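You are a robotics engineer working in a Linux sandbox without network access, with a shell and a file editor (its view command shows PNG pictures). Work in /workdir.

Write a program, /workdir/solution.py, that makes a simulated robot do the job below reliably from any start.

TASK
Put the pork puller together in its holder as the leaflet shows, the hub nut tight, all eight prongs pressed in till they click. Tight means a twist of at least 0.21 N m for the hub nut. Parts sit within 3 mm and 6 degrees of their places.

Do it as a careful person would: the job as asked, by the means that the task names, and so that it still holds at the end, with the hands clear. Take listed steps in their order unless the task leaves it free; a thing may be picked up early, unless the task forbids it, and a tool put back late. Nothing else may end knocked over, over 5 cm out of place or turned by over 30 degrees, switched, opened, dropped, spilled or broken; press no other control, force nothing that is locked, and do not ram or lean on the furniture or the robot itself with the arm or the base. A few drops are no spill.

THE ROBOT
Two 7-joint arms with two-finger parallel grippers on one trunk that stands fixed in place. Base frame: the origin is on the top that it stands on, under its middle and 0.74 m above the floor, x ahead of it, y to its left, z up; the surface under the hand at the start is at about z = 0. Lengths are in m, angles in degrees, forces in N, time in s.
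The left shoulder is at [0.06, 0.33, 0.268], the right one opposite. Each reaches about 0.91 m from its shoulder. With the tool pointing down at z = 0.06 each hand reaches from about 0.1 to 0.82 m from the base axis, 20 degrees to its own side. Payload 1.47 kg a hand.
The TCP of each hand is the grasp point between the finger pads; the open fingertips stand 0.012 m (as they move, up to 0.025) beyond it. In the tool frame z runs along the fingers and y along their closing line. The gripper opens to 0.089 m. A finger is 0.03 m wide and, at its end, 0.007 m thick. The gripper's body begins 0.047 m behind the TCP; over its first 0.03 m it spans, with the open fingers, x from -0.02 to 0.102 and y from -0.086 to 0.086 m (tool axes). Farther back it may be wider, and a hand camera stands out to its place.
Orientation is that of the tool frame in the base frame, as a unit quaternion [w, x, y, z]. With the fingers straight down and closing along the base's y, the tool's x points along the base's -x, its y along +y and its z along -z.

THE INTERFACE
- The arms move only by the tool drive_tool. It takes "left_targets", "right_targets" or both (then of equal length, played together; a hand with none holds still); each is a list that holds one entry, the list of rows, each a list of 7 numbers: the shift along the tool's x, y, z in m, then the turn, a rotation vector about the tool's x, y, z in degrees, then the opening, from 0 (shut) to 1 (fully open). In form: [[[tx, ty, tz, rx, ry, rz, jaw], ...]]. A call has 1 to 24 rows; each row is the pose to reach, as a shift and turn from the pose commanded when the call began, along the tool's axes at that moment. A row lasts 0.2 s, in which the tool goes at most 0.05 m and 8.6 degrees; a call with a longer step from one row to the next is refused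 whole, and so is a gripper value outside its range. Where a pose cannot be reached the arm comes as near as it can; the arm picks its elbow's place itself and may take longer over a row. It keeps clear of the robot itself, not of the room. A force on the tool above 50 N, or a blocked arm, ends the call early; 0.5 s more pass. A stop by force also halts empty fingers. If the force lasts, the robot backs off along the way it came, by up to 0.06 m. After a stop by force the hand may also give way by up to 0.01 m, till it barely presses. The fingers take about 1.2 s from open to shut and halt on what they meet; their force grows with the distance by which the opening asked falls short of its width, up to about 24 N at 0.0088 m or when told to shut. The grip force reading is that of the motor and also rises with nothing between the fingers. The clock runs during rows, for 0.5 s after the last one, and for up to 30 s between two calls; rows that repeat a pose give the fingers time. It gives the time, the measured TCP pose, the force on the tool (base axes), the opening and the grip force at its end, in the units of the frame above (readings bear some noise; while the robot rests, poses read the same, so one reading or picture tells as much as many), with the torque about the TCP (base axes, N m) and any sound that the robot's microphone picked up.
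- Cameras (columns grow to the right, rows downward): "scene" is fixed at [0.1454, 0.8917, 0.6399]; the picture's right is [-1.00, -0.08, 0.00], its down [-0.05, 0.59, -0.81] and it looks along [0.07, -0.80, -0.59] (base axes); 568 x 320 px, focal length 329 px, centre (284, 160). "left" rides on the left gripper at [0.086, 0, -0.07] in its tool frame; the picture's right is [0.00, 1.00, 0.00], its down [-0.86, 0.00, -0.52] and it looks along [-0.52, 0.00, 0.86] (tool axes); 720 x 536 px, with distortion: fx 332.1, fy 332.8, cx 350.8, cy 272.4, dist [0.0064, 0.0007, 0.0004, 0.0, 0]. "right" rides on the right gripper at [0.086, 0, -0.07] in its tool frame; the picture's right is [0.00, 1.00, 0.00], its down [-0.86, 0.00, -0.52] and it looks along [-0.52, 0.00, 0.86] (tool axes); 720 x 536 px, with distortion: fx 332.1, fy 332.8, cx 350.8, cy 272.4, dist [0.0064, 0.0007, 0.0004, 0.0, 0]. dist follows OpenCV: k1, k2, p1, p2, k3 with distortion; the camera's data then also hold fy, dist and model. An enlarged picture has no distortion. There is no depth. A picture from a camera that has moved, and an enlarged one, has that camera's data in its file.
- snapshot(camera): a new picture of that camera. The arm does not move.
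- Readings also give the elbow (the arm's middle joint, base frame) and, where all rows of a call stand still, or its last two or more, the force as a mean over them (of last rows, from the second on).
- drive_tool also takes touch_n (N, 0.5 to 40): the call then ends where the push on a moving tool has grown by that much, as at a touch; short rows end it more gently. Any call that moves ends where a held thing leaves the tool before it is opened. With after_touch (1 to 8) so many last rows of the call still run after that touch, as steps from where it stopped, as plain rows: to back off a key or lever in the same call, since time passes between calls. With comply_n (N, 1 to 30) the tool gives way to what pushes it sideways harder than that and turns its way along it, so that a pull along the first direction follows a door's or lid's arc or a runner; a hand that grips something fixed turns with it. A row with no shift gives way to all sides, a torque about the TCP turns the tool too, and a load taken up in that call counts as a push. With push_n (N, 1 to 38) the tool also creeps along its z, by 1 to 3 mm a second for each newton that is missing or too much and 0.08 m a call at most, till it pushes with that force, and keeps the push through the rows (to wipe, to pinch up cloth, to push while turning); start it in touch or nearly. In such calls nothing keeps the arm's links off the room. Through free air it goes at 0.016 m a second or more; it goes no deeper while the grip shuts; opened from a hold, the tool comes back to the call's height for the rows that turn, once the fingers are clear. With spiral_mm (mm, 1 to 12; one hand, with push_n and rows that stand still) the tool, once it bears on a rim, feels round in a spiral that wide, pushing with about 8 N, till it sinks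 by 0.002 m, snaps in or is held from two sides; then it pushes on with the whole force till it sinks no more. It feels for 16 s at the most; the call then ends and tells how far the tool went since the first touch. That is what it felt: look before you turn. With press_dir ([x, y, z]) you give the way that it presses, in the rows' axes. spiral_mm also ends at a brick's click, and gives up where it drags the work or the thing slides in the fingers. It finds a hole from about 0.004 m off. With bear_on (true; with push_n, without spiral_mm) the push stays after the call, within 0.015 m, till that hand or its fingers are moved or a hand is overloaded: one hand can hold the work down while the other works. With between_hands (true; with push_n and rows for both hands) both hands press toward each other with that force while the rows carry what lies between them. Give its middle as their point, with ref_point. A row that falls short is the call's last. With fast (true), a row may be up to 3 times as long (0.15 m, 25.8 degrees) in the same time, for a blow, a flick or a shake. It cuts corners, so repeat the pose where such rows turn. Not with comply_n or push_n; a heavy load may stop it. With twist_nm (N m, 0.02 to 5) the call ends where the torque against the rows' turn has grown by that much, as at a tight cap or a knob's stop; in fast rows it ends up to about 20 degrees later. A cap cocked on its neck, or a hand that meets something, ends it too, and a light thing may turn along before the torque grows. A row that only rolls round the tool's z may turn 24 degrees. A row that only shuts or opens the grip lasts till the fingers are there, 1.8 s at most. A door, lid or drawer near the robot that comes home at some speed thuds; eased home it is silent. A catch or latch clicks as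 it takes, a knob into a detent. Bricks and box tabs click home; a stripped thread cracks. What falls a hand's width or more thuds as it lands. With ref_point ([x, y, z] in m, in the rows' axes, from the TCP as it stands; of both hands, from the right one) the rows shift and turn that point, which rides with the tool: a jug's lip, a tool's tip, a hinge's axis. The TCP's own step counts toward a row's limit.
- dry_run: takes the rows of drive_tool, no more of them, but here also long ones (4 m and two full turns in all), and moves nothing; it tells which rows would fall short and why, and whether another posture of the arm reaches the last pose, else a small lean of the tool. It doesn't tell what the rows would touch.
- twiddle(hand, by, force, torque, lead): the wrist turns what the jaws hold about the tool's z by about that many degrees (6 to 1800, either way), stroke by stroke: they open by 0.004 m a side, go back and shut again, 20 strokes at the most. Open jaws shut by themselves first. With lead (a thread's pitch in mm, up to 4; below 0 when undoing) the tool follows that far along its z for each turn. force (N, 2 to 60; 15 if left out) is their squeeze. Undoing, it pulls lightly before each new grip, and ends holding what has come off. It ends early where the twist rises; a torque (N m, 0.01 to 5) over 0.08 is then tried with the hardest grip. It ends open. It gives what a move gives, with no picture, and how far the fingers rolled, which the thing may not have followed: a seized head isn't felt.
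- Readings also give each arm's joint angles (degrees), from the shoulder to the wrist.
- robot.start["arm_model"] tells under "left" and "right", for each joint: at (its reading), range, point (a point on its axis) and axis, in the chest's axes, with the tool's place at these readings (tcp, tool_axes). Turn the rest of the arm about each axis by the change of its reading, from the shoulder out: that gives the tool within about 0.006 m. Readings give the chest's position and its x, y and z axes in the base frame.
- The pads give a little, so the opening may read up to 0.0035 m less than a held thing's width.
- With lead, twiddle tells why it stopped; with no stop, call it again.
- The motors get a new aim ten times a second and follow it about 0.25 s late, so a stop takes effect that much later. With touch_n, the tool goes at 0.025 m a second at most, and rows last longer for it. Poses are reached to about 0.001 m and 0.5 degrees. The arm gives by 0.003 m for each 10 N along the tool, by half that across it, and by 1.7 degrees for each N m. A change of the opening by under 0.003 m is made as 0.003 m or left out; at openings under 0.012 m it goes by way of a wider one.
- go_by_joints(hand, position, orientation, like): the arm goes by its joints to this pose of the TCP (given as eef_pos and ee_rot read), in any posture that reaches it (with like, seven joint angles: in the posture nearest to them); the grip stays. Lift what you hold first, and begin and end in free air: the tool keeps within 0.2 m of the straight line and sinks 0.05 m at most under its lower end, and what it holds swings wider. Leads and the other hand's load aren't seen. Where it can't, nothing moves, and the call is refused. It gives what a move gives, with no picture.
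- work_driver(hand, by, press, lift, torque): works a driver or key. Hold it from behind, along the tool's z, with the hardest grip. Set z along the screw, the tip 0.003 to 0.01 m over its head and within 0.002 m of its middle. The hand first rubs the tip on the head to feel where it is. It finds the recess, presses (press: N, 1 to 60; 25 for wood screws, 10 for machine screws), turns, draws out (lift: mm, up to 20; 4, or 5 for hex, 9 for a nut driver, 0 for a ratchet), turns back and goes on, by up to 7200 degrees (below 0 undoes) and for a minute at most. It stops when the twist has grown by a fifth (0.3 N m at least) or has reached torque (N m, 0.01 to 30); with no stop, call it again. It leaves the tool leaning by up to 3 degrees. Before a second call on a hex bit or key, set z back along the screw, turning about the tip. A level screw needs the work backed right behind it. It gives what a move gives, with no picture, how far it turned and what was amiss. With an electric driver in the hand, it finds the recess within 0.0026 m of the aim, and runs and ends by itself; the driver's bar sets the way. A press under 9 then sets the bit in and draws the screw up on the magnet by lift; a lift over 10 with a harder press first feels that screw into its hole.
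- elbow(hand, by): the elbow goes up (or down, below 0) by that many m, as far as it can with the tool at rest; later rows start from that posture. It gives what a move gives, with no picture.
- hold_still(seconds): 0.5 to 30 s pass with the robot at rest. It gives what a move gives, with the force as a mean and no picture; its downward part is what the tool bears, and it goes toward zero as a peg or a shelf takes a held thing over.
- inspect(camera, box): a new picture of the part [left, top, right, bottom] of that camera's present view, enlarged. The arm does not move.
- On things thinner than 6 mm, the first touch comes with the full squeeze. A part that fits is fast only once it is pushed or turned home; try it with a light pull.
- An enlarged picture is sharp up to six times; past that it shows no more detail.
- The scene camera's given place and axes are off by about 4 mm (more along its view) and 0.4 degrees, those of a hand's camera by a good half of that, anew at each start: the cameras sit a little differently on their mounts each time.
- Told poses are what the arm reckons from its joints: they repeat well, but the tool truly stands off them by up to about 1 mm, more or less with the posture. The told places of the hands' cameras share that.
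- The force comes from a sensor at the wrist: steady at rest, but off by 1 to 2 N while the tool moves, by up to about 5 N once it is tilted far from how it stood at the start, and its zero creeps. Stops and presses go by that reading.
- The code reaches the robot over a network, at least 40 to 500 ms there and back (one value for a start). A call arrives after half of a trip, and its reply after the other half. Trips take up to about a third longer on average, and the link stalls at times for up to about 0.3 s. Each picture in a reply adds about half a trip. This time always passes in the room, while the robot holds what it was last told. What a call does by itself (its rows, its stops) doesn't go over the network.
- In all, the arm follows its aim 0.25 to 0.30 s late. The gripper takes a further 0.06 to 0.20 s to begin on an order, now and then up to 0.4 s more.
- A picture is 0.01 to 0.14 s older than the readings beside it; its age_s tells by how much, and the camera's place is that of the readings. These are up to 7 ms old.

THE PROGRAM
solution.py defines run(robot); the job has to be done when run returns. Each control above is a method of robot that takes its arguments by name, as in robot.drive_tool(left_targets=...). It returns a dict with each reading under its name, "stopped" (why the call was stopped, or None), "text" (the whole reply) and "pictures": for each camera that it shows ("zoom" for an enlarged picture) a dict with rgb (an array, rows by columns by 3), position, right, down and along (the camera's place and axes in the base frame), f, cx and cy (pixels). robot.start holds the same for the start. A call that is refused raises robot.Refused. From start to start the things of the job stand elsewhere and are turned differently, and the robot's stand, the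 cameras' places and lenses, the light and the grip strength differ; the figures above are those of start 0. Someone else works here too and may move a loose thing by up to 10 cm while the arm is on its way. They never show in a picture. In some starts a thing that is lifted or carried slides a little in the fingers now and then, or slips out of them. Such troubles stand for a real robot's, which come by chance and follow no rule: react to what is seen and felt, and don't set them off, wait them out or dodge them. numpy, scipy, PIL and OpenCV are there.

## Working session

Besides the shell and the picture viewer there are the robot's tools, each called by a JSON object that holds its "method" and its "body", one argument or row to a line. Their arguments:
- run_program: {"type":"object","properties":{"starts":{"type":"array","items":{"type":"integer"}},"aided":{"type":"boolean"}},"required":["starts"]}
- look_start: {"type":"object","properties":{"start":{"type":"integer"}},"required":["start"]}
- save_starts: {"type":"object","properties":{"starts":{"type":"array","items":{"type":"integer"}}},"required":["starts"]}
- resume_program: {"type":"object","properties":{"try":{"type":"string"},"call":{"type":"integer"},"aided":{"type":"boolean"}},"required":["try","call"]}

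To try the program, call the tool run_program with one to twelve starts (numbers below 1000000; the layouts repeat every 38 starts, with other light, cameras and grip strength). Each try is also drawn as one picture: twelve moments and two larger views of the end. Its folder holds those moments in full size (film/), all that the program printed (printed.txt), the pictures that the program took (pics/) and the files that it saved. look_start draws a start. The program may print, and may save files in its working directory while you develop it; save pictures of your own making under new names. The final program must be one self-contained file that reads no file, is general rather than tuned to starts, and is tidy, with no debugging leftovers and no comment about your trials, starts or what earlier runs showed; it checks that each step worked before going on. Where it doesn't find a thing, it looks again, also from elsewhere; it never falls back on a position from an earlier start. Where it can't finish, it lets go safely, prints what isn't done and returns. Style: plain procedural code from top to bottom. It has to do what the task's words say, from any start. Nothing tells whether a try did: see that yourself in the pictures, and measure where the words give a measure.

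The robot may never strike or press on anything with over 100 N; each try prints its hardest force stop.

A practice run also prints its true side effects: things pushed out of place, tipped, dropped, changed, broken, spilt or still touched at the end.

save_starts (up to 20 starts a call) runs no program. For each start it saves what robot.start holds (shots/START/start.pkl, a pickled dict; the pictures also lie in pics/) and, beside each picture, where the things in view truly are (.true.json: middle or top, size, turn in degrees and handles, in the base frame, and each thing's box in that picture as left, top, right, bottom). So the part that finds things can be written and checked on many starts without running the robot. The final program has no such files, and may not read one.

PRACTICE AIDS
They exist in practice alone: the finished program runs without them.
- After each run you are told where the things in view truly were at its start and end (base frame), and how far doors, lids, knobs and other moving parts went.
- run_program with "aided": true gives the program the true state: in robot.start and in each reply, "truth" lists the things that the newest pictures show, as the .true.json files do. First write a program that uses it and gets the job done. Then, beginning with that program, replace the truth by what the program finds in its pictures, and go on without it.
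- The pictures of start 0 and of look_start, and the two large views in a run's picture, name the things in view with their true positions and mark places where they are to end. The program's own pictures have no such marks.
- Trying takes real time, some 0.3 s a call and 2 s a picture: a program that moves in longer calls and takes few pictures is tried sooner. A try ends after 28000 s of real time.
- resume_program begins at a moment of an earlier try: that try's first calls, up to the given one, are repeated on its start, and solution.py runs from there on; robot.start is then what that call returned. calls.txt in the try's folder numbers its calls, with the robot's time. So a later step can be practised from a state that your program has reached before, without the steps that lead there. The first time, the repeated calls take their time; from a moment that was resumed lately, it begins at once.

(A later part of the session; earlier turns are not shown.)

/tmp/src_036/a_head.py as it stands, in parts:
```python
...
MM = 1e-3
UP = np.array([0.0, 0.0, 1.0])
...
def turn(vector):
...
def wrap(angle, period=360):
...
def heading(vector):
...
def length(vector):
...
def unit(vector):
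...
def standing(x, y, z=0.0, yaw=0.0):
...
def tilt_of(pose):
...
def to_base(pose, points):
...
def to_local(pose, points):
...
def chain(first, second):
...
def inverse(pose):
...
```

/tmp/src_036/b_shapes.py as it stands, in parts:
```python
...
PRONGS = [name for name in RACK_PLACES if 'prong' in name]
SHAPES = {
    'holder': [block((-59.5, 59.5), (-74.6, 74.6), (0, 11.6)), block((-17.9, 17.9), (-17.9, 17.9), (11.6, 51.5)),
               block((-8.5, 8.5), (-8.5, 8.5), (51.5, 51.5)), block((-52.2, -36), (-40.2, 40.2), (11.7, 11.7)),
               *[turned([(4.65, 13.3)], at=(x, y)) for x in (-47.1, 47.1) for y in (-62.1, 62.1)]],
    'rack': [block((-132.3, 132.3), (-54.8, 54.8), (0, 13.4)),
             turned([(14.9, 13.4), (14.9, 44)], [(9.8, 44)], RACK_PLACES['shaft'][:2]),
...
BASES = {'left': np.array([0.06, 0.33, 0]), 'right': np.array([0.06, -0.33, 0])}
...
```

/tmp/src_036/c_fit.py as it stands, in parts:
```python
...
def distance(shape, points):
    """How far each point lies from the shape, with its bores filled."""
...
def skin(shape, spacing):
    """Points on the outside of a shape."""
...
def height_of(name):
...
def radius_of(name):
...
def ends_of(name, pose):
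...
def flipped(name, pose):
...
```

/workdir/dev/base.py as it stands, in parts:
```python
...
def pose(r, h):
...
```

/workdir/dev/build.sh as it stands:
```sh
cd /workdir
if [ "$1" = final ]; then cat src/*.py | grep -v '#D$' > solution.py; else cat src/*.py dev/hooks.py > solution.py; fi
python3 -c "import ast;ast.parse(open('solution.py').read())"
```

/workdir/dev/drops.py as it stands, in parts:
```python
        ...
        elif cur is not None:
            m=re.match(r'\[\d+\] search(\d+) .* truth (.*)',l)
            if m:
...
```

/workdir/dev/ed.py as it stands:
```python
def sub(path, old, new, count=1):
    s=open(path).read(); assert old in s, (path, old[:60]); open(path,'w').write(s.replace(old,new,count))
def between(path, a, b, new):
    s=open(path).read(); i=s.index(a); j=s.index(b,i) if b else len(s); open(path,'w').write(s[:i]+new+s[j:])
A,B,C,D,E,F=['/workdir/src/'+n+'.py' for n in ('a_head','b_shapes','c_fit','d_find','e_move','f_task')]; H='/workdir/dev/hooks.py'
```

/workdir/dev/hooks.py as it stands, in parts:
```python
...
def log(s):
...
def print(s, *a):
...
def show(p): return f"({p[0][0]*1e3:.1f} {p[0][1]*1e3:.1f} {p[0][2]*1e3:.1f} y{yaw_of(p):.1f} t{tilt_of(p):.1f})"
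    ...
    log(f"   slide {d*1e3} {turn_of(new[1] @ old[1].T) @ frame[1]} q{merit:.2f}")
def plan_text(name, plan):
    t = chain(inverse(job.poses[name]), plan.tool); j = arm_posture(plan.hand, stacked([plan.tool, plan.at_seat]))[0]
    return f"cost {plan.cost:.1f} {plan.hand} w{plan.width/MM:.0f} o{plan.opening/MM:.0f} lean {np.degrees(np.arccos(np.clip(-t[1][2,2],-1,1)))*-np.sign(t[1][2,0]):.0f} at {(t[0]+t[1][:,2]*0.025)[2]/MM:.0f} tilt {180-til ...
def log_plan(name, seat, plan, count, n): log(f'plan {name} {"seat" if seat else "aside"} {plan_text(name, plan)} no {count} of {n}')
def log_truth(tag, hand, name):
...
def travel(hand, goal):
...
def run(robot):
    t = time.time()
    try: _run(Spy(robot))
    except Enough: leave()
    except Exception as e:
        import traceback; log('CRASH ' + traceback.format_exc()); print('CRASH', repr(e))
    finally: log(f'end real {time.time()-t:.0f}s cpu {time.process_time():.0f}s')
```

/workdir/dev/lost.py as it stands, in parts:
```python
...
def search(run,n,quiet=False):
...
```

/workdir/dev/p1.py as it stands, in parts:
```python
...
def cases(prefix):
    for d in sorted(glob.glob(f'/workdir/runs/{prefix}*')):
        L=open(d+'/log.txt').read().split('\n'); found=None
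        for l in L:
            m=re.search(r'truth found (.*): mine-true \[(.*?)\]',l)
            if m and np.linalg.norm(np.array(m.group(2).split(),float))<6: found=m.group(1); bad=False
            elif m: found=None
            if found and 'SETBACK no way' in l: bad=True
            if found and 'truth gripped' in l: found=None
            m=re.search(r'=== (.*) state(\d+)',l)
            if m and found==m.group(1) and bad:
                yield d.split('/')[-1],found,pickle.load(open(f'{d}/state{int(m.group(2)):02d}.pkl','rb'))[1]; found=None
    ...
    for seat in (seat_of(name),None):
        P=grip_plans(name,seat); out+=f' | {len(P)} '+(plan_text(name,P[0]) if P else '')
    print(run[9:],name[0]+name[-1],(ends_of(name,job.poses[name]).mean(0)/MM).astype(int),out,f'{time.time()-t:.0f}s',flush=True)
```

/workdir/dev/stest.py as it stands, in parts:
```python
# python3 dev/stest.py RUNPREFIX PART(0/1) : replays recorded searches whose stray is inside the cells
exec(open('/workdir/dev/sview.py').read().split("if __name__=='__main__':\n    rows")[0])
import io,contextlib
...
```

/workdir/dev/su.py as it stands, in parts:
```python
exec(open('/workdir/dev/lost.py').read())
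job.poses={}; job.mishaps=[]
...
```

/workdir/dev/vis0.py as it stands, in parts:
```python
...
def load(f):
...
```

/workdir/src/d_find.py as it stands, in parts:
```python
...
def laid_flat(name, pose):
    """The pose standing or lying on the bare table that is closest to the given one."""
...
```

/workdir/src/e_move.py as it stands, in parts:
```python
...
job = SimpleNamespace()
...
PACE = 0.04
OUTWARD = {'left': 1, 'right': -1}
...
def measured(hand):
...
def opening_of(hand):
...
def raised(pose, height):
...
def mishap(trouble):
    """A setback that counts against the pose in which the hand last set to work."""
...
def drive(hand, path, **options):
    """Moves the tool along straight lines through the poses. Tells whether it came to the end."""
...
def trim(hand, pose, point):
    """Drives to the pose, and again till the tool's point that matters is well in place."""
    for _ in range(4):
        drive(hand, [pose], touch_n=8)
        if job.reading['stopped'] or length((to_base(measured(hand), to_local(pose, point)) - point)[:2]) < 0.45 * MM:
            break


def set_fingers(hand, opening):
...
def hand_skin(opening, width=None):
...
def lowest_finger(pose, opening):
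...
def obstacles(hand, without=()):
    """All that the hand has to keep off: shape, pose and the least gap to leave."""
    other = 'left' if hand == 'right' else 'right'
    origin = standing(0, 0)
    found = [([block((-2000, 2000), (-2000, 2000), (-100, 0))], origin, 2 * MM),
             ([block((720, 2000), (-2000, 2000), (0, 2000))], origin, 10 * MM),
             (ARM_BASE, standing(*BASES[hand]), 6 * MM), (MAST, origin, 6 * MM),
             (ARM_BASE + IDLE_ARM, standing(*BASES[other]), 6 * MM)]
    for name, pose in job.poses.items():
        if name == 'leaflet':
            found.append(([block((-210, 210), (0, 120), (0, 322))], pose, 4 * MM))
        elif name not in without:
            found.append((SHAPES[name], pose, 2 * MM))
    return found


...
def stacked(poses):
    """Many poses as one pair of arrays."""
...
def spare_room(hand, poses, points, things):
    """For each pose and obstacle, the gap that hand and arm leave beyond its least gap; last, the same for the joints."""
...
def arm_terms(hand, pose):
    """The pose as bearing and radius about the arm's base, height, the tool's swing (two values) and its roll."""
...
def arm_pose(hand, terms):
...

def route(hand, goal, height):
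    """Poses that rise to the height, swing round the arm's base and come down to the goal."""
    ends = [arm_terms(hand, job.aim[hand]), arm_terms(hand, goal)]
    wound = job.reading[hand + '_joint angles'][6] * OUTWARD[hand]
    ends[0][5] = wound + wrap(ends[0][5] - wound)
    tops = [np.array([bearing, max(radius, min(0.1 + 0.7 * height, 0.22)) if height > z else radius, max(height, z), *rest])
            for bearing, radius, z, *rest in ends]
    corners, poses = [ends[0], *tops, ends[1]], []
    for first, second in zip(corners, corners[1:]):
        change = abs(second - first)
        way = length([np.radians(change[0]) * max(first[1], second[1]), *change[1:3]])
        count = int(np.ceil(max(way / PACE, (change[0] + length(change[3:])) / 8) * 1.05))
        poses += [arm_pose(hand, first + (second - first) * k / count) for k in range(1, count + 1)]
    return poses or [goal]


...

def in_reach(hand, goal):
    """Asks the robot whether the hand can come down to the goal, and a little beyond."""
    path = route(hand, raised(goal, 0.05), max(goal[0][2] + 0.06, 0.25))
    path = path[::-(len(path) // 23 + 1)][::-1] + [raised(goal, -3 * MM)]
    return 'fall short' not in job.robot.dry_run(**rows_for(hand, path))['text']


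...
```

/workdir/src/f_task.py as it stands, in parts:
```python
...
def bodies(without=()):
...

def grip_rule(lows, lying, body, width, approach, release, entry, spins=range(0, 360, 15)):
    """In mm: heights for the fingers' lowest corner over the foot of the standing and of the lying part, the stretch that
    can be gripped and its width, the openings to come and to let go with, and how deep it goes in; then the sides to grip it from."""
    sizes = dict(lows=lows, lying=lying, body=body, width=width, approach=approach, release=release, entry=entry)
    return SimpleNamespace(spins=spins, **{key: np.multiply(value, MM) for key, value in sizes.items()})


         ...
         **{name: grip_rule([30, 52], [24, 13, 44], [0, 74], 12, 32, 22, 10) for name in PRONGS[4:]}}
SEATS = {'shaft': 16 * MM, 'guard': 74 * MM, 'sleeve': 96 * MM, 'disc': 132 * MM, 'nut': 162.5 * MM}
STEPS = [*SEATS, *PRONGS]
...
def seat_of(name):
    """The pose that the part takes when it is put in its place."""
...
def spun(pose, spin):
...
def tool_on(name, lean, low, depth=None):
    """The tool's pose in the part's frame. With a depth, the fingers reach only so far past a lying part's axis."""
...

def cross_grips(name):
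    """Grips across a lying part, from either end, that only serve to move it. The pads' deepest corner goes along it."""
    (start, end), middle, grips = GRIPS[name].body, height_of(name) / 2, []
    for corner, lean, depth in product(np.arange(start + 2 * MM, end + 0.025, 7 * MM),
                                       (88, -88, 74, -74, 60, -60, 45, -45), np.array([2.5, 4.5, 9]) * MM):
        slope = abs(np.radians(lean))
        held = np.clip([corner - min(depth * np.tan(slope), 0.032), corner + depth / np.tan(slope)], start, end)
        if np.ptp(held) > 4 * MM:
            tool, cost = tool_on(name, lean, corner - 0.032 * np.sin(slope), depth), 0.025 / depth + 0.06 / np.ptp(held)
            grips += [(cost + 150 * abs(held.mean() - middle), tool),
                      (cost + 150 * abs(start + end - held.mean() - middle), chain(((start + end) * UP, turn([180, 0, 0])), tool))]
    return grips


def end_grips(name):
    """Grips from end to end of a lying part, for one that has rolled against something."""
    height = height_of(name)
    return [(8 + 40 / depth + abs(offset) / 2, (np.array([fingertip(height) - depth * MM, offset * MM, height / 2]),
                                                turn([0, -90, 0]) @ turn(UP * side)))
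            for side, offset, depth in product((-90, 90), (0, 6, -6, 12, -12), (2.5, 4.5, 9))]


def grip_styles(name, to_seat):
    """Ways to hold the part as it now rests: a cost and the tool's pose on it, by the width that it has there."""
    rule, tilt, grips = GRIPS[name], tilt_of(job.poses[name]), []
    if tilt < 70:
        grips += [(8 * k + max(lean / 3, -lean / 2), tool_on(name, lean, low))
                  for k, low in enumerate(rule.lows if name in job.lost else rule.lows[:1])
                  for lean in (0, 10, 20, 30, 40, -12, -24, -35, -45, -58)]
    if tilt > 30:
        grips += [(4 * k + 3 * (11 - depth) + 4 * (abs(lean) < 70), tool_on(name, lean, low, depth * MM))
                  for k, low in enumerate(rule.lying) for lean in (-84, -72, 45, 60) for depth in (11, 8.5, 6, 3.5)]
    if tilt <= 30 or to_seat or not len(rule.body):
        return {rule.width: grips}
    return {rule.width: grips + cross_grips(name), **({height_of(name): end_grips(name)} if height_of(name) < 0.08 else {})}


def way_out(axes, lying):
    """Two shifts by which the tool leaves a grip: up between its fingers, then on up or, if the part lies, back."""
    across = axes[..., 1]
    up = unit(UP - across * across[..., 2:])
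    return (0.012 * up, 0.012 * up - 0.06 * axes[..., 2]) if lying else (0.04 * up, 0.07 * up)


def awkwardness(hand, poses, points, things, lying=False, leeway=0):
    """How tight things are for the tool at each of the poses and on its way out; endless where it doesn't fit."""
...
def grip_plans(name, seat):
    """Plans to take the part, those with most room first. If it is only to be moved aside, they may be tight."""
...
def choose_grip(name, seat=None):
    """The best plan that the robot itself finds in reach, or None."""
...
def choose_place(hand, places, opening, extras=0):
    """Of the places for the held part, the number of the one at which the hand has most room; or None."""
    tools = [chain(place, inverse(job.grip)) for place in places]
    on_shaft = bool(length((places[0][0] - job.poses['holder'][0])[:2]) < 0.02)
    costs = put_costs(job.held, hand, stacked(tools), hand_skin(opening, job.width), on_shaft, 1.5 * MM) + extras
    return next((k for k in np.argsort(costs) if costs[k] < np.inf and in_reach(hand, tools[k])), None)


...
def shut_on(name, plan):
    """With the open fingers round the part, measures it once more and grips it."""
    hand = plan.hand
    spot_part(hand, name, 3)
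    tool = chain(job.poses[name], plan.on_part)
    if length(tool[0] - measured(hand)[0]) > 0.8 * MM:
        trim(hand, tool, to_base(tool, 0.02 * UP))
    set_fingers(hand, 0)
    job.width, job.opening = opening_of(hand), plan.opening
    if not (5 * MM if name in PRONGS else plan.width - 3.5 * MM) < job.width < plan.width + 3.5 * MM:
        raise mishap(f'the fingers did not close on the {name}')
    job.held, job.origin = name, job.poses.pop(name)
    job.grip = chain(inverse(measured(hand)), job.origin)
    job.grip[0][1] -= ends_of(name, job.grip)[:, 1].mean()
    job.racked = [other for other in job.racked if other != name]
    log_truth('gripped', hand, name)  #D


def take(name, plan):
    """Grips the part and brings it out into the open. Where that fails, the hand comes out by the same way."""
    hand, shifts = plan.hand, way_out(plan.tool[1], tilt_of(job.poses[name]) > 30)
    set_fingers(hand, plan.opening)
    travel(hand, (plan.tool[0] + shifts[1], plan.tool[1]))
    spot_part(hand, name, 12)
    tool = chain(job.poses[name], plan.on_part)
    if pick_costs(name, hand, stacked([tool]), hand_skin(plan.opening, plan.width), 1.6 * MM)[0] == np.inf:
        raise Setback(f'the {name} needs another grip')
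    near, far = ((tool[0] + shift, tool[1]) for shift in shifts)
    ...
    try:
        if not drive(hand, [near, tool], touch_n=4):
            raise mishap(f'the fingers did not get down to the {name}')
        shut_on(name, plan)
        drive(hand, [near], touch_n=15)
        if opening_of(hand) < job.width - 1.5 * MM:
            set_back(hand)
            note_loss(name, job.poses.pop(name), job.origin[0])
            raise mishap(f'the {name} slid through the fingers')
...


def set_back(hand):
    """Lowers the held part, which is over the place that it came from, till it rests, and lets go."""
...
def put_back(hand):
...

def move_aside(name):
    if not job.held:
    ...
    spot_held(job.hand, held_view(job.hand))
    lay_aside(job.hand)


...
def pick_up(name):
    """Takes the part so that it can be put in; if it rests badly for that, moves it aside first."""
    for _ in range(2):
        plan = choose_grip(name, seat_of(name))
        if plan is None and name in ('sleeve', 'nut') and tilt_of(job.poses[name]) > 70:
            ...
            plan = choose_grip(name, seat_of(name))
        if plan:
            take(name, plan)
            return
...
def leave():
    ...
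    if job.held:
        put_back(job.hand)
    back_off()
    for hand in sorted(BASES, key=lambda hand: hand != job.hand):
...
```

```bash
cd /workdir; cp -r src /tmp/src_037; cat > /tmp/e.py <<'EOF'
exec(open('dev/ed.py').read())
between(F,'def grip_rule(','SEATS = {','''def grip_rule(lows, body, width, approach, release, entry, spins=range(0, 360, 15)):
    """In mm: heights for the fingers' lowest corner over the foot of the standing part, the stretch of the lying part that
    can be gripped, its width, the openings to come and to let go with, and how deep it goes in; then the sides to grip it from."""
    sizes = dict(lows=lows, body=body, width=width, approach=approach, release=release, entry=entry)
    return SimpleNamespace(spins=spins, **{key: np.multiply(value, MM) for key, value in sizes.items()})


GRIPS = {'shaft': grip_rule([96, 114], [60, 136], 12, 36, 36, 35.5),
         'guard': grip_rule([10], [], 32, 56, 52, 98),
         'sleeve': grip_rule([14, 22], [0, 36], 24, 44, 42, 76),
         'disc': grip_rule([11], [], 28, 37, 37, 40, range(45, 360, 90)),
         'nut': grip_rule([4, 8], [0, 18], 28, 48, 42, 9.5),
         **{name: grip_rule([20, 32], [0, 43], 12, 32, 22, 10) for name in PRONGS[:4]},
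         **{name: grip_rule([30, 52], [0, 65], 12, 32, 22, 10) for name in PRONGS[4:]}}
REVERSIBLE = ('sleeve', 'nut')
''')
between(F,'def cross_grips(','def end_grips(','''def cross_grips(name):
    """Grips across a lying part from either end, with the pads' deepest corner anywhere along it.

    Only with the tool halfway between upright and level can the part then be stood on the table.
    """
    (start, end), middle, radius, grips = GRIPS[name].body, height_of(name) / 2, GRIPS[name].width / 2, []
    for corner, lean, depth in product(np.arange(start + 2 * MM, end + 0.025, 7 * MM), (88, -88, 74, -74, 60, -60, 45, -45),
                                       np.unique(np.round([radius - 0.8 * MM, radius - 3 * MM, radius / 2], 4))):
        slope = abs(np.radians(lean))
        held = np.clip([corner - min(depth * np.tan(slope), 0.032), corner + depth / np.tan(slope)], start, end)
        if np.ptp(held) > 4 * MM:
            tool, cost = tool_on(name, lean, corner - 0.032 * np.sin(slope), depth), 0.04 / depth + 0.06 / np.ptp(held)
            bonus = 18 * (abs(lean) == 45 and corner > 0.022 and name != 'shaft')
            grips += [(cost + 150 * abs(held.mean() - middle) - bonus, tool),
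                      (cost + 150 * abs(start + end - held.mean() - middle) - bonus * (name in REVERSIBLE),
                       chain(((start + end) * UP, turn([180, 0, 0])), tool))]
    return grips


''')
between(F,'def grip_styles(','def way_out(','''def grip_styles(name, to_seat):
    """Ways to hold the part as it now rests: a cost and the tool's pose on it, by the width that it has there."""
    rule, tilt = GRIPS[name], tilt_of(job.poses[name])
    styles, lying = {rule.width: []}, tilt > 30 and len(rule.body)
    if tilt < 70 or not lying:
        styles[rule.width] += [(8 * k + max(lean / 3, -lean / 2), tool_on(name, lean, low))
                               for k, low in enumerate(rule.lows if name in job.lost else rule.lows[:1])
                               for lean in (0, 10, 20, 30, 40, -12, -24, -35, -45, -58)]
    if lying and (name == 'shaft' or not to_seat):
        styles[rule.width] += cross_grips(name)
    if lying and not to_seat and height_of(name) < 0.08:
        styles[height_of(name)] = end_grips(name)
    return {width: grips for width, grips in styles.items() if grips}


''')
sub(F,'''    job.held, job.origin = name, job.poses.pop(name)
''','''    job.held, job.origin, job.taken_at = name, job.poses.pop(name), measured(hand)
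''')
sub(F,'''        if not drive(hand, [near, tool], touch_n=4):
''','''        if not drive(hand, [near, tool], touch_n=4) and length(measured(hand)[0] - tool[0]) > 2 * MM:
''')
sub(F,'''            set_back(hand)
            note_loss''','''            set_down(hand)
            note_loss''')
between(F,'def set_back(','def move_aside(','''def set_down(hand):
    """Lowers the held part, which is over the place where it is to be left, till it rests, and lets go."""
    name = job.held
    drive(hand, [raised(chain(job.origin, inverse(job.grip)), -1 * MM)], touch_n=3)
    job.held, job.poses[name] = None, job.origin
    set_fingers(hand, job.opening)


def free_spots(name, hand):
    """Places on the table in easy reach, with room all round and near where the held part was; and their costs."""
    spots = np.array([(x, y, 0.02) for x in np.arange(0.18, 0.47, 0.04) for y in np.arange(-0.6, 0.61, 0.04)])
    spots = spots[length(spots - BASES[hand]) < 0.56]
    gaps = [distance(shape, to_local(pose, spots)) for shape, pose in bodies()]
    gaps += [length(spots - place) - 0.12 for place in (*BASES.values(), job.poses['holder'][0])]
    gaps = np.min(gaps, axis=0) - max(radius_of(name), height_of(name) / 2)
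    costs, best = 15 * length(spots - job.origin[0]) - 150 * np.minimum(gaps, 0.08), []
    for k in np.argsort(costs):
        if gaps[k] > 0.02 and len(best) < 10 and all(length(spots[k] - spots[other]) > 0.06 for other in best):
            best.append(k)
    return spots[best], costs[best]


def standing_up_costs(name, hand, places):
    """How awkward it would be to take the part from where it lies at each of the places, so as to stand it up."""
    costs, low = [], max(height_of(name) / 2 - 0.022, 0)
    for lean, roll in ((45, 180), (-45, 0)):
        level = [(pose[0], turn(UP * heading(pose[1][:, 2])) @ turn([0, 90, 0]) @ turn(UP * roll)) for pose in places]
        tools = stacked([chain(pose, tool_on(name, lean, low, 3 * MM)) for pose in level])
        costs.append(awkwardness(hand, tools, hand_skin(GRIPS[name].approach, GRIPS[name].width), obstacles(hand), True))
    return np.min([*costs, np.full(len(places), 60)], axis=0)


def resting_place(name, hand):
    """Where to leave the held part: upright on a free spot, else lying there, else back where it was taken."""
    flat, lying = laid_flat(name, job.origin), tilt_of(job.origin) > 45
    flat = spun((flat[0] - ends_of(name, flat).mean(0) * [1, 1, 0], flat[1]), heading(flat[1][2]) - heading(-job.grip[1][2]))
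    spots, costs = free_spots(name, hand)
    for rest in [standing(0, 0)] * (name != 'shaft') + [flat] * bool(lying):
        lift = max(0.8 * MM - lowest_finger(chain(rest, inverse(job.grip)), job.width), 0)
        places = [chain(standing(*spot[:2], lift, yaw), rest) for spot in spots for yaw in range(0, 360, 15)]
        if places and (rest is flat or lift < radius_of(name) / 3):
            extras = np.repeat(costs, 24) + (standing_up_costs(name, hand, places) if rest is flat else 0)
            best = choose_place(hand, places, job.opening, extras)
            if best is not None:
                return places[best], lift
    return chain(job.taken_at, job.grip), 0


def lay_aside(hand):
    name = job.held
    if name in REVERSIBLE and job.grip[1][2, 2] > 0.3:
        job.grip = flipped(name, job.grip)
    job.origin, lift = resting_place(name, hand)
    log(f'aside {name} to {show(job.origin)} axis {job.origin[1][:, 2]} lift {lift / MM:.1f}')  #D
    travel(hand, raised(chain(job.origin, inverse(job.grip)), 0.025))
    set_down(hand)
    job.poses[name] = raised(job.origin, -lift)
    drive(hand, [raised(job.aim[hand], 0.06)])
    log_truth('aside', hand, name)  #D


''')
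between(F,'    for _ in range(2):\n        plan = choose_grip(name, seat_of(name))','        if plan:\n            take(name, plan)','''    for _ in range(4):
        plan = choose_grip(name, seat_of(name))
''')
sub(F,'''        put_back(job.hand)
''','''        lay_aside(job.hand)
''')
sub(F,'''    return next((k for k in np.argsort(costs) if costs[k] < np.inf and in_reach(hand, tools[k])), None)''',
'''    return next((k for k in np.argsort(costs)[:24] if costs[k] < np.inf and in_reach(hand, tools[k])), None)''')
sub(E,"(-100, 0))], origin, 2 * MM)","(-100, 0))], origin, 0.5 * MM)")
between(E,'def route(','def in_reach(','''def route(hand, goal, height, reach=1):
    """Poses that rise to the height, swing round the arm's base within the reach, and come down to the goal."""
    ends = [arm_terms(hand, job.aim[hand]), arm_terms(hand, goal)]
    wound = job.reading[hand + '_joint angles'][6] * OUTWARD[hand]
    ends[0][5] = wound + wrap(ends[0][5] - wound)
    tops = [np.array([bearing, max(radius, min(0.1 + 0.7 * height, 0.22)) if height > z else radius, max(height, z), *rest])
            for bearing, radius, z, *rest in ends]
    swing = [np.array([bearing, min(radius, reach), *rest]) for bearing, radius, *rest in tops]
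    corners, poses = [ends[0], tops[0], *swing, tops[1], ends[1]], []
    for first, second in zip(corners, corners[1:]):
        change = abs(second - first)
        way = length([np.radians(change[0]) * max(first[1], second[1]), *change[1:3]])
        count = int(np.ceil(max(way / PACE, (change[0] + length(change[3:])) / 8) * 1.05))
        poses += [arm_pose(hand, first + (second - first) * k / count) for k in range(1, count + 1)]
    return poses or [goal]


def clear_route(hand, goal):
    """The lowest route on which the hand and what it holds pass all that is in the way."""
    things, points = obstacles(hand), hand_skin(opening_of(hand))
    if job.held:
        points = np.vstack([points, to_base(job.grip, skin(SHAPES[job.held], 9 * MM))])
    ends = stacked([job.aim[hand], goal])
    at_ends, best, best_slack = spare_room(hand, ends, points, things), None, -np.inf
    far_out = length((ends[0] - BASES[hand])[:, :2]).max() > 0.46
    for reach, height in product((1, 0.42)[:1 + far_out], np.arange(min(*ends[0][:, 2], 0.4), 0.45, 0.02)):
        path = route(hand, goal, height, reach)
        away, room = length(stacked(path)[0][:, None] - ends[0]), spare_room(hand, stacked(path), points, things)
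        slack = (room - np.minimum((at_ends - 2 * MM + 0.1 * away[..., None]).min(1), [0.02] * len(things) + [0])).min()
        if slack > best_slack and (room > np.minimum(at_ends.min(0), 0) - 1.5 * MM)[:, :-1].all():
            best, best_slack = path, slack
        if best_slack >= 0:
            break
    if best is None:
        raise mishap(f'the {hand} hand has no clear way')
    log(f'travel {hand} to {goal[0].round(3)} top {max(p[0][2] for p in best):.3f} slack {best_slack / MM:.1f}')  #D
    return best


''')
EOF
python3 /tmp/e.py; grep -n "def distance" -A22 src/c_fit.py; grep -n "def flipped" -A6 src/*.py; grep -h 'travel .* slack -' runs/03[67]*/log.txt | awk '{print $NF}' | sort -n | awk '{printf "%s ", $1}'
```

```text
20:def distance(shape, points):
21-    """How far each point lies from the shape, with its bores filled."""
22-    gaps = []
23-    for solid in shape:
24-        if 'low' in solid:
25-            gaps.append(length(np.maximum(np.maximum(solid['low'] - points, points - solid['high']), 0)))
26-            continue
27-        local, outer = points - solid['at'], solid['outer']
28-        r, z = length(local[..., :2]), local[..., 2]
29-        gaps += [np.hypot(np.maximum(r - max(r0, r1), 0), z - np.clip(z, z0, z1))
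30-                 for (r0, z0), (r1, z1) in zip(outer, outer[1:]) if z1 > z0]
31-    return np.min(gaps, axis=0)
32-
33-
34-def skin(shape, spacing):
35-    """Points on the outside of a shape."""
36-    points = []
37-    for solid in shape:
38-        if 'low' in solid:
39-            ticks = [np.linspace(low, high, int((high - low) / spacing) + 2)
40-                     for low, high in zip(solid['low'], solid['high'])]
41-            grid = np.stack(np.meshgrid(*ticks), -1).reshape(-1, 3)
42-            points.append(grid[((grid == solid['low']) | (grid == solid['high'])).any(1)])
src/c_fit.py:63:def flipped(name, pose):
src/c_fit.py-64-    return chain(pose, (height_of(name) * UP, turn([180, 0, 0])))
src/c_fit.py-65-
src/c_fit.py-66-
src/c_fit.py-67-def line_points(start, end, spacing):
src/c_fit.py-68-    """Points along a line, each followed by the line's direction."""
src/c_fit.py-69-    step = np.subtract(end, start)
-30.0 -28.7 -27.6 -24.0 -23.9 -21.9 -21.6 -21.4 -17.3 -13.5 -12.1 -11.7 -9.3 -8.8 -8.0 -7.4 -7.1 -6.9 -6.9 -6.2 -6.1 -6.1 -6.0 -5.9 -5.6 -5.6 -5.5 -5.5 -5.4 -4.9 -4.5 -4.5 -4.5 -4.0 -3.8 -3.5 -3.1 -2.9 -2.7 -2.6 -2.5 -1.8 -1.4 -1.3 -1.1 -1.0 -0.7 -0.0 
```

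```bash
cd /workdir; cat > /tmp/e.py <<'EOF'
exec(open('dev/ed.py').read())
sub(E,"(-100, 0))], origin, 0.5 * MM)","(-100, -1.5))], origin, 2 * MM)")
EOF
python3 /tmp/e.py; cat > dev/p3.py <<'EOF'
exec(open('/workdir/dev/lost.py').read())
import re
h=open('/workdir/dev/hooks.py').read(); exec(h[h.index('def plan_text'):h.index('def log_plan')])
def cases(prefix):
    "every true find of a stray part: run, name, poses"
    for d in sorted(glob.glob(f'/workdir/runs/{prefix}*')):
        L=open(d+'/log.txt').read().split('\n'); sn=None; strays=[]; st=None
        for l in L:
            m=re.search(r'\] search(\d+) ',l)
            if m: sn=int(m[1]); strays=[]
            m=re.search(r'=== (.*) state(\d+)',l)
            if m: st=int(m[2])
            m=re.search(r'stray \((\S+) (\S+) (\S+) y\S+ t\S+\) mid \[.*?\] axis \[(.*?)\] q \[(.*?)\]',l)
            if m: strays.append((np.sort(np.array(m[5].split(),float))[-2:].mean(),np.array([m[1],m[2],m[3]],float)*MM,unit(np.array(m[4].split(),float))))
            m=re.search(r'truth found (.*): mine-true \[(.*?)\]',l)
            if m and np.linalg.norm(np.array(m[2].split(),float))<6:
                _,p,a=max(strays,key=lambda s:s[0]); S=pickle.load(open(f'{d}/search{sn:02d}.pkl','rb'))
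                state=pickle.load(open(f'{d}/state{st:02d}.pkl','rb'))[1]
                state['poses']=dict(S['poses']); state['poses'][m[1]]=(p,turn(UP*heading(a))@turn([0,np.degrees(np.arccos(a[2])),0]))
                state['lost']={m[1]:None}; state['mishaps']=[]; state['held']=None
                yield d.split('/')[-1][9:]+'@'+l[1:l.index(']')],m[1],state
if __name__=='__main__':
  for k,(run,name,st) in enumerate(cases(sys.argv[1])):
    if len(sys.argv)>2 and k%2!=int(sys.argv[2]): continue
    vars(job).update(st); t=time.time(); out=''
    for seat in (seat_of(name),None):
        P=grip_plans(name,seat); out+=f' | {len(P)} '+(plan_text(name,P[0]) if P else '')
    mid=ends_of(name,job.poses[name]).mean(0)
    print(run,name[0]+name[-1],(mid/MM).astype(int),f't{tilt_of(job.poses[name]):.0f} r{length((mid-job.poses["holder"][0])[:2])/MM:.0f}',out,f'{time.time()-t:.0f}s',flush=True)
EOF
(python3 dev/p3.py 037 0 > /tmp/p3a.txt 2>&1 & python3 dev/p3.py 037 1 > /tmp/p3b.txt 2>&1; wait); sort /tmp/p3a.txt /tmp/p3b.txt | cut -c1-150
```

```text
153@1071 s4 [374 127   5] t90 r107  | 0  | 158 cost 28.7 left w12 o32 lean 135 at 24 tilt 45 3s
153@1195 s4 [369 125   5] t90 r103  | 0  | 114 cost 30.6 left w12 o32 lean 135 at 17 tilt 45 3s
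153@1405 l2 [ 192 -106   54] t0 r268  | 985 cost 11.2 left w12 o32 lean -0 at 30 tilt 0 | 1008 cost 1.4 right w12 o32 lean -0 at 30 tilt 0 4s
153@1522 l3 [185  56   5] t90 r127  | 0  | 15 cost 56.7 left w12 o19 lean 135 at 53 tilt 45 4s
153@1714 l4 [405 -36   5] t90 r231  | 0  | 546 cost 22.9 right w12 o32 lean -88 at 42 tilt 2 2s
153@543 s1 [249  36  28] t0 r116  | 294 cost 21.4 left w12 o32 lean 20 at 25 tilt 20 | 317 cost 9.8 left w12 o32 lean 20 at 25 tilt 20 4s
153@675 s2 [163 -82  42] t0 r257  | 5 cost 47.7 left w12 o19 lean -12 at 35 tilt 12 | 68 cost 31.2 left w12 o32 lean 10 at 23 tilt 10 3s
153@996 s4 [331 125 143] t89 r66  | 0  | 1859 cost 20.4 left w12 o32 lean 60 at -5 tilt 52 8s
155@1003 s2 [241 176 166] t1 r39  | 696 cost 21.6 left w12 o32 lean -0 at 20 tilt 1 | 859 cost 11.3 left w12 o32 lean -0 at 20 tilt 1 4s
155@1079 s3 [ 301 -135   42] t0 r286  | 1015 cost 22.9 right w12 o32 lean -0 at 32 tilt 0 | 1065 cost 13.1 right w12 o32 lean -0 at 20 tilt 0 6s
155@1216 s4 [301 106 165] t0 r53  | 1485 cost 17.8 left w12 o32 lean -0 at 32 tilt 0 | 1492 cost 6.6 left w12 o32 lean -0 at 20 tilt 0 6s
155@1348 l1 [366  64  39] t0 r129  | 627 cost 11.1 left w12 o32 lean 10 at 33 tilt 10 | 668 cost 7.0 left w12 o32 lean 10 at 33 tilt 10 6s
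155@1488 l2 [379 -75  19] t89 r250  | 0  | 37 cost 40.2 left w12 o19 lean -74 at 8 tilt 15 3s
155@1783 l3 [310  33  39] t0 r123  | 500 cost 17.3 left w12 o32 lean 10 at 33 tilt 10 | 531 cost 8.0 left w12 o32 lean 10 at 33 tilt 10 6s
155@762 s2 [176  -3   5] t90 r178  | 0  | 344 cost 22.9 left w12 o32 lean 92 at 29 tilt 2 2s
158@1040 s3 [ 298 -224    7] t89 r176  | 0  | 242 cost 26.1 right w12 o32 lean 88 at 42 tilt 1 4s
158@1112 s3 [ 346 -427    5] t90 r385  | 0  | 146 cost 10.1 right w12 o32 lean -45 at 26 tilt 45 2s
158@1176 s3 [ 337 -367   19] t89 r324  | 0  | 6 cost 76.0 right w56 o76 lean -90 at 28 tilt 1 2s
158@1259 s4 [ 317 -160    5] t90 r119  | 0  | 0  2s
158@1343 l1 [ 410 -228   29] t70 r226  | 9 cost 47.4 right w12 o19 lean 30 at 60 tilt 58 | 1786 cost 11.3 right w12 o32 lean -45 at 19 tilt 25 12s
158@1407 l1 [ 413 -183   19] t90 r195  | 0  | 164 cost 33.2 right w12 o32 lean 92 at 2 tilt 2 3s
158@1591 l2 [353 -73   5] t90 r86  | 0  | 0  3s
158@1694 l3 [ 291 -208    5] t90 r160  | 0  | 264 cost 32.2 left w12 o32 lean -88 at 42 tilt 2 4s
158@1878 l4 [ 258 -158    5] t90 r109  | 0  | 0  4s
158@260 se [389 -38  18] t0 r119  | 496 cost 5.6 right w24 o44 lean -0 at 14 tilt 0 | 524 cost 5.9 right w24 o44 lean -0 at 14 tilt 0 3s
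158@626 s1 [ 355 -177   43] t0 r153  | 826 cost 16.4 right w12 o32 lean -0 at 20 tilt 0 | 914 cost 6.0 right w12 o32 lean -0 at 20 tilt 0 7s
158@727 s2 [263 -13 148] t112 r37  | 0  | 280 cost 40.7 right w12 o32 lean -106 at 7 tilt 29 4s
158@924 s2 [284 236   5] t90 r288  | 0  | 658 cost 7.2 left w12 o32 lean -45 at 19 tilt 45 1s
161@1031 s2 [198 -37 140] t91 r25  | 0  | 0  2s
161@1140 s3 [ 139 -348    5] t90 r311  | 0  | 11 cost 34.9 right w12 o32 lean 135 at 17 tilt 45 1s
161@1240 s4 [ 342 -263   19] t89 r247  | 0  | 8 cost 67.5 right w56 o76 lean -90 at 28 tilt 15 2s
161@1359 s4 [246 -78 166] t1 r39  | 924 cost 24.0 left w12 o32 lean -0 at 20 tilt 1 | 1092 cost 13.3 right w12 o32 lean 0 at 20 tilt 1 5s
161@1621 l2 [ 365 -312   53] t0 r300  | 838 cost 3.1 right w12 o32 lean -0 at 30 tilt 0 | 859 cost 2.0 right w12 o32 lean -0 at 30 tilt 0 3s
161@1723 l3 [ 358 -359   54] t0 r340  | 729 cost 3.5 right w12 o32 lean -0 at 30 tilt 0 | 758 cost 2.0 right w12 o32 lean -0 at 30 tilt 0 3s
161@1832 l4 [ 225 -144    5] t90 r96  | 0  | 0  3s
161@549 s1 [ 343 -247   23] t104 r234  | 0  | 222 cost 33.5 right w12 o32 lean -106 at 21 tilt 15 4s
161@909 s2 [ 314 -223   22] t104 r198  | 0  | 325 cost 26.2 right w12 o32 lean -74 at 8 tilt 30 5s
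166@1177 s4 [306 239 143] t91 r37  | 0  | 60 cost 30.0 left w12 o32 lean 92 at -6 tilt 1 2s
166@1341 l1 [356 185   5] t90 r106  | 0  | 0  2s
166@1428 l2 [357 142   5] t90 r136  | 0  | 126 cost 44.1 right w12 o32 lean -92 at -5 tilt 2 4s
166@1595 l3 [295 154   5] t90 r97  | 0  | 0  3s
166@1683 l4 [334 -75  53] t0 r329  | 1370 cost 5.9 left w12 o32 lean -0 at 30 tilt 0 | 1374 cost 2.3 right w12 o32 lean -0 at 30 tilt 0 3s
166@541 s1 [247  55  20] t89 r194  | 0  | 38 cost 43.9 left w12 o19 lean 74 at 36 tilt 15 3s
166@714 s2 [231 233 143] t90 r41  | 0  | 48 cost 31.2 left w12 o32 lean 92 at -6 tilt 2 2s
166@884 s3 [256 -79  43] t0 r328  | 1045 cost 20.7 left w12 o32 lean -0 at 32 tilt 0 | 1091 cost 11.0 right w12 o32 lean -0 at 20 tilt 0 6s
166@996 s4 [ 263 -108   20] t91 r357  | 0  | 57 cost 42.4 left w12 o19 lean -74 at -6 tilt 17 3s
172@1238 l4 [ 416 -143    5] t90 r153  | 0  | 0  2s
172@515 s1 [ 197 -260    8] t90 r176  | 0  | 42 cost 36.8 right w56 o76 lean -90 at 28 tilt 30 2s
172@658 s2 [ 341 -315   41] t1 r227  | 473 cost 18.0 right w12 o32 lean 0 at 32 tilt 1 | 514 cost 8.1 right w12 o32 lean -0 at 20 tilt 1 5s
172@754 s3 [ 241 -127  169] t1 r39  | 975 cost 21.4 right w12 o32 lean -0 at 32 tilt 1 | 1123 cost 11.0 right w12 o32 lean -0 at 20 tilt 1 6s
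172@830 s4 [ 372 -325   42] t0 r247  | 0  | 0  2s
172@905 l2 [ 397 -345   52] t1 r276  | 242 cost 22.4 right w12 o32 lean 0 at 30 tilt 1 | 327 cost 12.6 right w12 o32 lean 0 at 30 tilt 1 3s
179@1090 s4 [ 246 -122   19] t92 r275  | 0  | 0  2s
179@1242 s4 [ 423 -169    5] t90 r356  | 0  | 910 cost 7.2 right w12 o32 lean -45 at 19 tilt 45 1s
179@1385 l1 [384  88   5] t90 r131  | 0  | 317 cost 27.2 left w12 o32 lean -88 at 63 tilt 2 4s
179@1641 l2 [438 272   5] t90 r208  | 0  | 172 cost 31.8 left w12 o32 lean 88 at 63 tilt 2 1s
179@1822 l3 [203 -79  19] t91 r240  | 0  | 505 cost 28.9 right w12 o32 lean 106 at 64 tilt 21 5s
179@1948 l4 [242  68   5] t90 r87  | 0  | 0  3s
179@536 s1 [229 -67  42] t1 r222  | 881 cost 21.8 left w12 o32 lean -0 at 20 tilt 1 | 976 cost 9.9 right w12 o32 lean -0 at 20 tilt 1 6s
179@652 s2 [179 -22   5] t90 r196  | 0  | 371 cost 22.5 left w12 o32 lean 92 at 29 tilt 2 4s
179@763 s2 [281 -11  11] t113 r163  | 0  | 355 cost 29.9 left w12 o32 lean 106 at 14 tilt 7 4s
179@879 s2 [237 153 142] t89 r32  | 0  | 0  2s
179@967 s3 [298 -12   5] t90 r166  | 0  | 255 cost 22.7 right w12 o19 lean -45 at 26 tilt 45 3s
182@1128 s4 [ 269 -219    7] t90 r169  | 0  | 288 cost 26.1 right w12 o32 lean 106 at 42 tilt 16 4s
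182@1238 s4 [ 455 -429    5] t90 r423  | 0  | 490 cost 7.4 right w12 o32 lean -45 at 19 tilt 45 1s
182@1296 s4 [ 455 -427    5] t90 r421  | 0  | 498 cost 7.4 right w12 o32 lean -45 at 19 tilt 45 1s
182@1388 l1 [380 -61   5] t90 r110  | 0  | 123 cost 21.4 left w12 o32 lean 45 at 26 tilt 45 3s
182@1987 l3 [ 424 -109    5] t90 r165  | 0  | 614 cost 21.1 right w12 o32 lean 45 at 12 tilt 45 4s
182@536 s1 [ 378 -127    5] t90 r133  | 0  | 166 cost 29.4 right w12 o32 lean -74 at 22 tilt 16 3s
182@731 s2 [ 240 -134   12] t68 r90  | 0  | 34 cost 47.9 right w12 o32 lean 106 at 35 tilt 38 4s
182@856 s2 [243 -20 167] t0 r40  | 983 cost 24.1 left w12 o32 lean -0 at 32 tilt 0 | 1149 cost 12.6 left w12 o32 lean -0 at 20 tilt 0 5s
182@928 s3 [ 128 -151    5] t90 r175  | 0  | 28 cost 42.4 right w12 o32 lean -74 at 1 tilt 16 1s
182@999 s3 [ 179 -516    5] t90 r476  | 0  | 144 cost 6.1 right w12 o32 lean -45 at 19 tilt 45 1s
186@1213 l1 [ 350 -256    4] t89 r98  | 0  | 0  2s
186@1312 l2 [ 326 -354    6] t88 r164  | 0  | 249 cost 11.8 right w12 o32 lean -45 at 40 tilt 43 3s
186@1438 l3 [ 302 -451   15] t73 r253  | 0  | 737 cost 7.4 right w12 o32 lean -45 at 26 tilt 31 4s
186@1566 l4 [ 316 -397    5] t90 r203  | 0  | 258 cost 39.1 right w12 o19 lean 106 at 29 tilt 16 3s
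186@575 s1 [ 350 -324    5] t90 r149  | 0  | 179 cost 30.8 right w56 o76 lean -90 at 28 tilt 0 2s
186@704 s2 [ 294 -314    5] t90 r117  | 0  | 86 cost 13.4 right w12 o32 lean -45 at 19 tilt 45 2s
186@814 s2 [ 321 -304    5] t90 r116  | 0  | 54 cost 29.5 right w12 o32 lean -74 at 36 tilt 16 2s
186@912 s3 [ 288 -378   28] t0 r179  | 384 cost 17.9 right w12 o32 lean 10 at 35 tilt 10 | 398 cost 9.4 right w12 o32 lean 10 at 23 tilt 10 3s
187@1019 s3 [296 -45   5] t90 r101  | 0  | 0  2s
187@1125 s4 [322 -72  40] t0 r134  | 42 cost 41.4 right w12 o32 lean 40 at 42 tilt 40 | 80 cost 36.7 left w12 o32 lean -12 at 35 tilt 12 4s
187@1242 l1 [ 375 -107   52] t0 r191  | 1220 cost 16.4 right w12 o32 lean -0 at 52 tilt 0 | 1260 cost 6.7 right w12 o32 lean -0 at 30 tilt 0 6s
187@1358 l2 [363  29   5] t90 r96  | 0  | 8 cost 65.7 right w78 o89 lean -90 at 39 tilt 30 3s
187@1654 l3 [476 -57   5] t90 r233  | 0  | 205 cost 38.6 right w12 o32 lean 120 at 21 tilt 30 2s
187@1801 l3 [213  51 178] t0 r56  | 1362 cost 2.8 left w12 o32 lean -0 at 30 tilt 0 | 1366 cost 1.8 left w12 o32 lean -0 at 30 tilt 0 4s
187@1880 l4 [ 376 -157   55] t1 r234  | 1358 cost 6.5 right w12 o32 lean 0 at 30 tilt 1 | 1358 cost 1.8 right w12 o32 lean 0 at 30 tilt 1 4s
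187@241 se [467 182  18] t0 r238  | 914 cost 9.8 left w24 o44 lean -0 at 14 tilt 0 | 955 cost 10.1 left w24 o44 lean -0 at 14 tilt 0 2s
187@651 s1 [ 317 -163   42] t1 r219  | 988 cost 20.1 right w12 o32 lean 0 at 32 tilt 1 | 1022 cost 10.8 right w12 o32 lean -0 at 20 tilt 1 7s
187@745 s2 [309 -32  28] t0 r92  | 13 cost 46.8 left w12 o32 lean 40 at 42 tilt 40 | 17 cost 40.5 right w12 o32 lean 30 at 40 tilt 30 4s
```

```bash
cd /workdir; sh dev/build.sh; echo "DBG.drop=list(PRONGS); DBG.skip=True; DBG.last='short prong 3'" >> solution.py; python3 -c "import ast;ast.parse(open('solution.py').read())"
```

```text
(no output)
```

{"method": "run_program", "body": {
  "starts": [186,179],
  "aided": true
}}

```text
start 186: the program ran to its end; ended at 1180 s after 537 calls; force stops 0; side effects: none; picture: runs/038_start186/film.png
truly, at the start (base frame, m): drive shaft middle [0.234, -0.407, 0.092], turned -99.0 degrees; splash guard middle [0.25, -0.021, 0.011], turned 114.0 degrees; spacer sleeve middle [0.449, 0.107, 0.018], turned 53.0 degrees; prong disc middle [0.215, 0.199, 0.012], turned 52.0 degrees; hub nut middle [0.395, 0.116, 0.009], turned -175.0 degrees; long prong middle [0.254, -0.476, 0.054], turned -99.0 degrees; long prong middle [0.247, -0.524, 0.054], turned -99.0 degrees; long prong middle [0.239, -0.571, 0.054], turned -99.0 degrees; long prong middle [0.232, -0.619, 0.054], turned -99.0 degrees; short prong middle [0.195, -0.467, 0.043], turned -99.0 degrees; short prong middle [0.187, -0.515, 0.043], turned -99.0 degrees; short prong middle [0.18, -0.562, 0.043], turned -99.0 degrees; short prong middle [0.173, -0.609, 0.043], turned -99.0 degrees; drying rack middle [0.219, -0.509, 0.022], turned -99.0 degrees;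 leaflet middle [0.551, -0.255, 0.133], turned -99.0 degrees
truly, at the end (base frame, m): drive shaft middle [0.27, -0.2, 0.094], turned 0.0 degrees; splash guard middle [0.271, -0.2, 0.085], turned 133.0 degrees; spacer sleeve middle [0.27, -0.2, 0.114], turned 69.0 degrees; prong disc middle [0.271, -0.2, 0.144], turned 91.0 degrees; hub nut middle [0.27, -0.2, 0.165], turned 169.0 degrees; long prong middle [0.254, -0.476, 0.054], turned -99.0 degrees; long prong middle [0.247, -0.524, 0.054], turned -99.0 degrees; long prong middle [0.239, -0.571, 0.054], turned -99.0 degrees; long prong middle [0.232, -0.619, 0.054], turned -99.0 degrees; short prong middle [0.298, -0.172, 0.166], turned 62.0 degrees; short prong middle [0.243, -0.173, 0.166], turned -140.0 degrees; short prong middle [0.243, -0.228, 0.166], turned 46.0 degrees; short prong middle [0.173, -0.609, 0.043], turned -99.0 degrees; drying rack middle [0.219, -0.509, 0.022], turned -99.0 degrees; peg board middle [0.325, 0.825, 0.015], turned -90.0 degrees

start 179: the program ran to its end; ended at 1032 s after 516 calls; force stops 0; side effects: none; picture: runs/038_start179/film.png
truly, at the start (base frame, m): drive shaft middle [0.267, -0.06, 0.092], turned -115.0 degrees; splash guard middle [0.251, 0.303, 0.011], turned -175.0 degrees; spacer sleeve middle [0.373, 0.351, 0.018], turned 85.0 degrees; prong disc middle [0.217, 0.483, 0.012], turned 96.0 degrees; hub nut middle [0.412, 0.075, 0.009], turned 71.0 degrees; long prong middle [0.266, -0.131, 0.054], turned -115.0 degrees; long prong middle [0.246, -0.175, 0.054], turned -115.0 degrees; long prong middle [0.226, -0.218, 0.054], turned -115.0 degrees; long prong middle [0.205, -0.262, 0.054], turned -115.0 degrees;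 short prong middle [0.212, -0.106, 0.043], turned -115.0 degrees; short prong middle [0.192, -0.149, 0.043], turned -115.0 degrees; short prong middle [0.171, -0.193, 0.043], turned -115.0 degrees; short prong middle [0.151, -0.236, 0.043], turned -115.0 degrees; leaflet middle [0.572, 0.29, 0.133], turned -84.0 degrees; drying rack middle [0.223, -0.153, 0.022], turned -115.0 degrees
truly, at the end (base frame, m): drive shaft middle [0.27, 0.15, 0.094], turned -90.0 degrees; splash guard middle [0.27, 0.15, 0.085], turned -171.0 degrees; spacer sleeve middle [0.271, 0.15, 0.114], turned 85.0 degrees; prong disc middle [0.27, 0.151, 0.144], turned 0.0 degrees; hub nut middle [0.27, 0.15, 0.165], turned 52.0 degrees; long prong middle [0.266, -0.131, 0.054], turned -115.0 degrees; long prong middle [0.246, -0.175, 0.054], turned -115.0 degrees; long prong middle [0.226, -0.218, 0.054], turned -115.0 degrees; long prong middle [0.205, -0.262, 0.054], turned -115.0 degrees; short prong middle [0.298, 0.178, 0.166], turned 79.0 degrees; short prong middle [0.242, 0.178, 0.166], turned -147.0 degrees; short prong middle [0.242, 0.123, 0.166], turned -161.0 degrees; short prong middle [0.151, -0.236, 0.043], turned -115.0 degrees
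```

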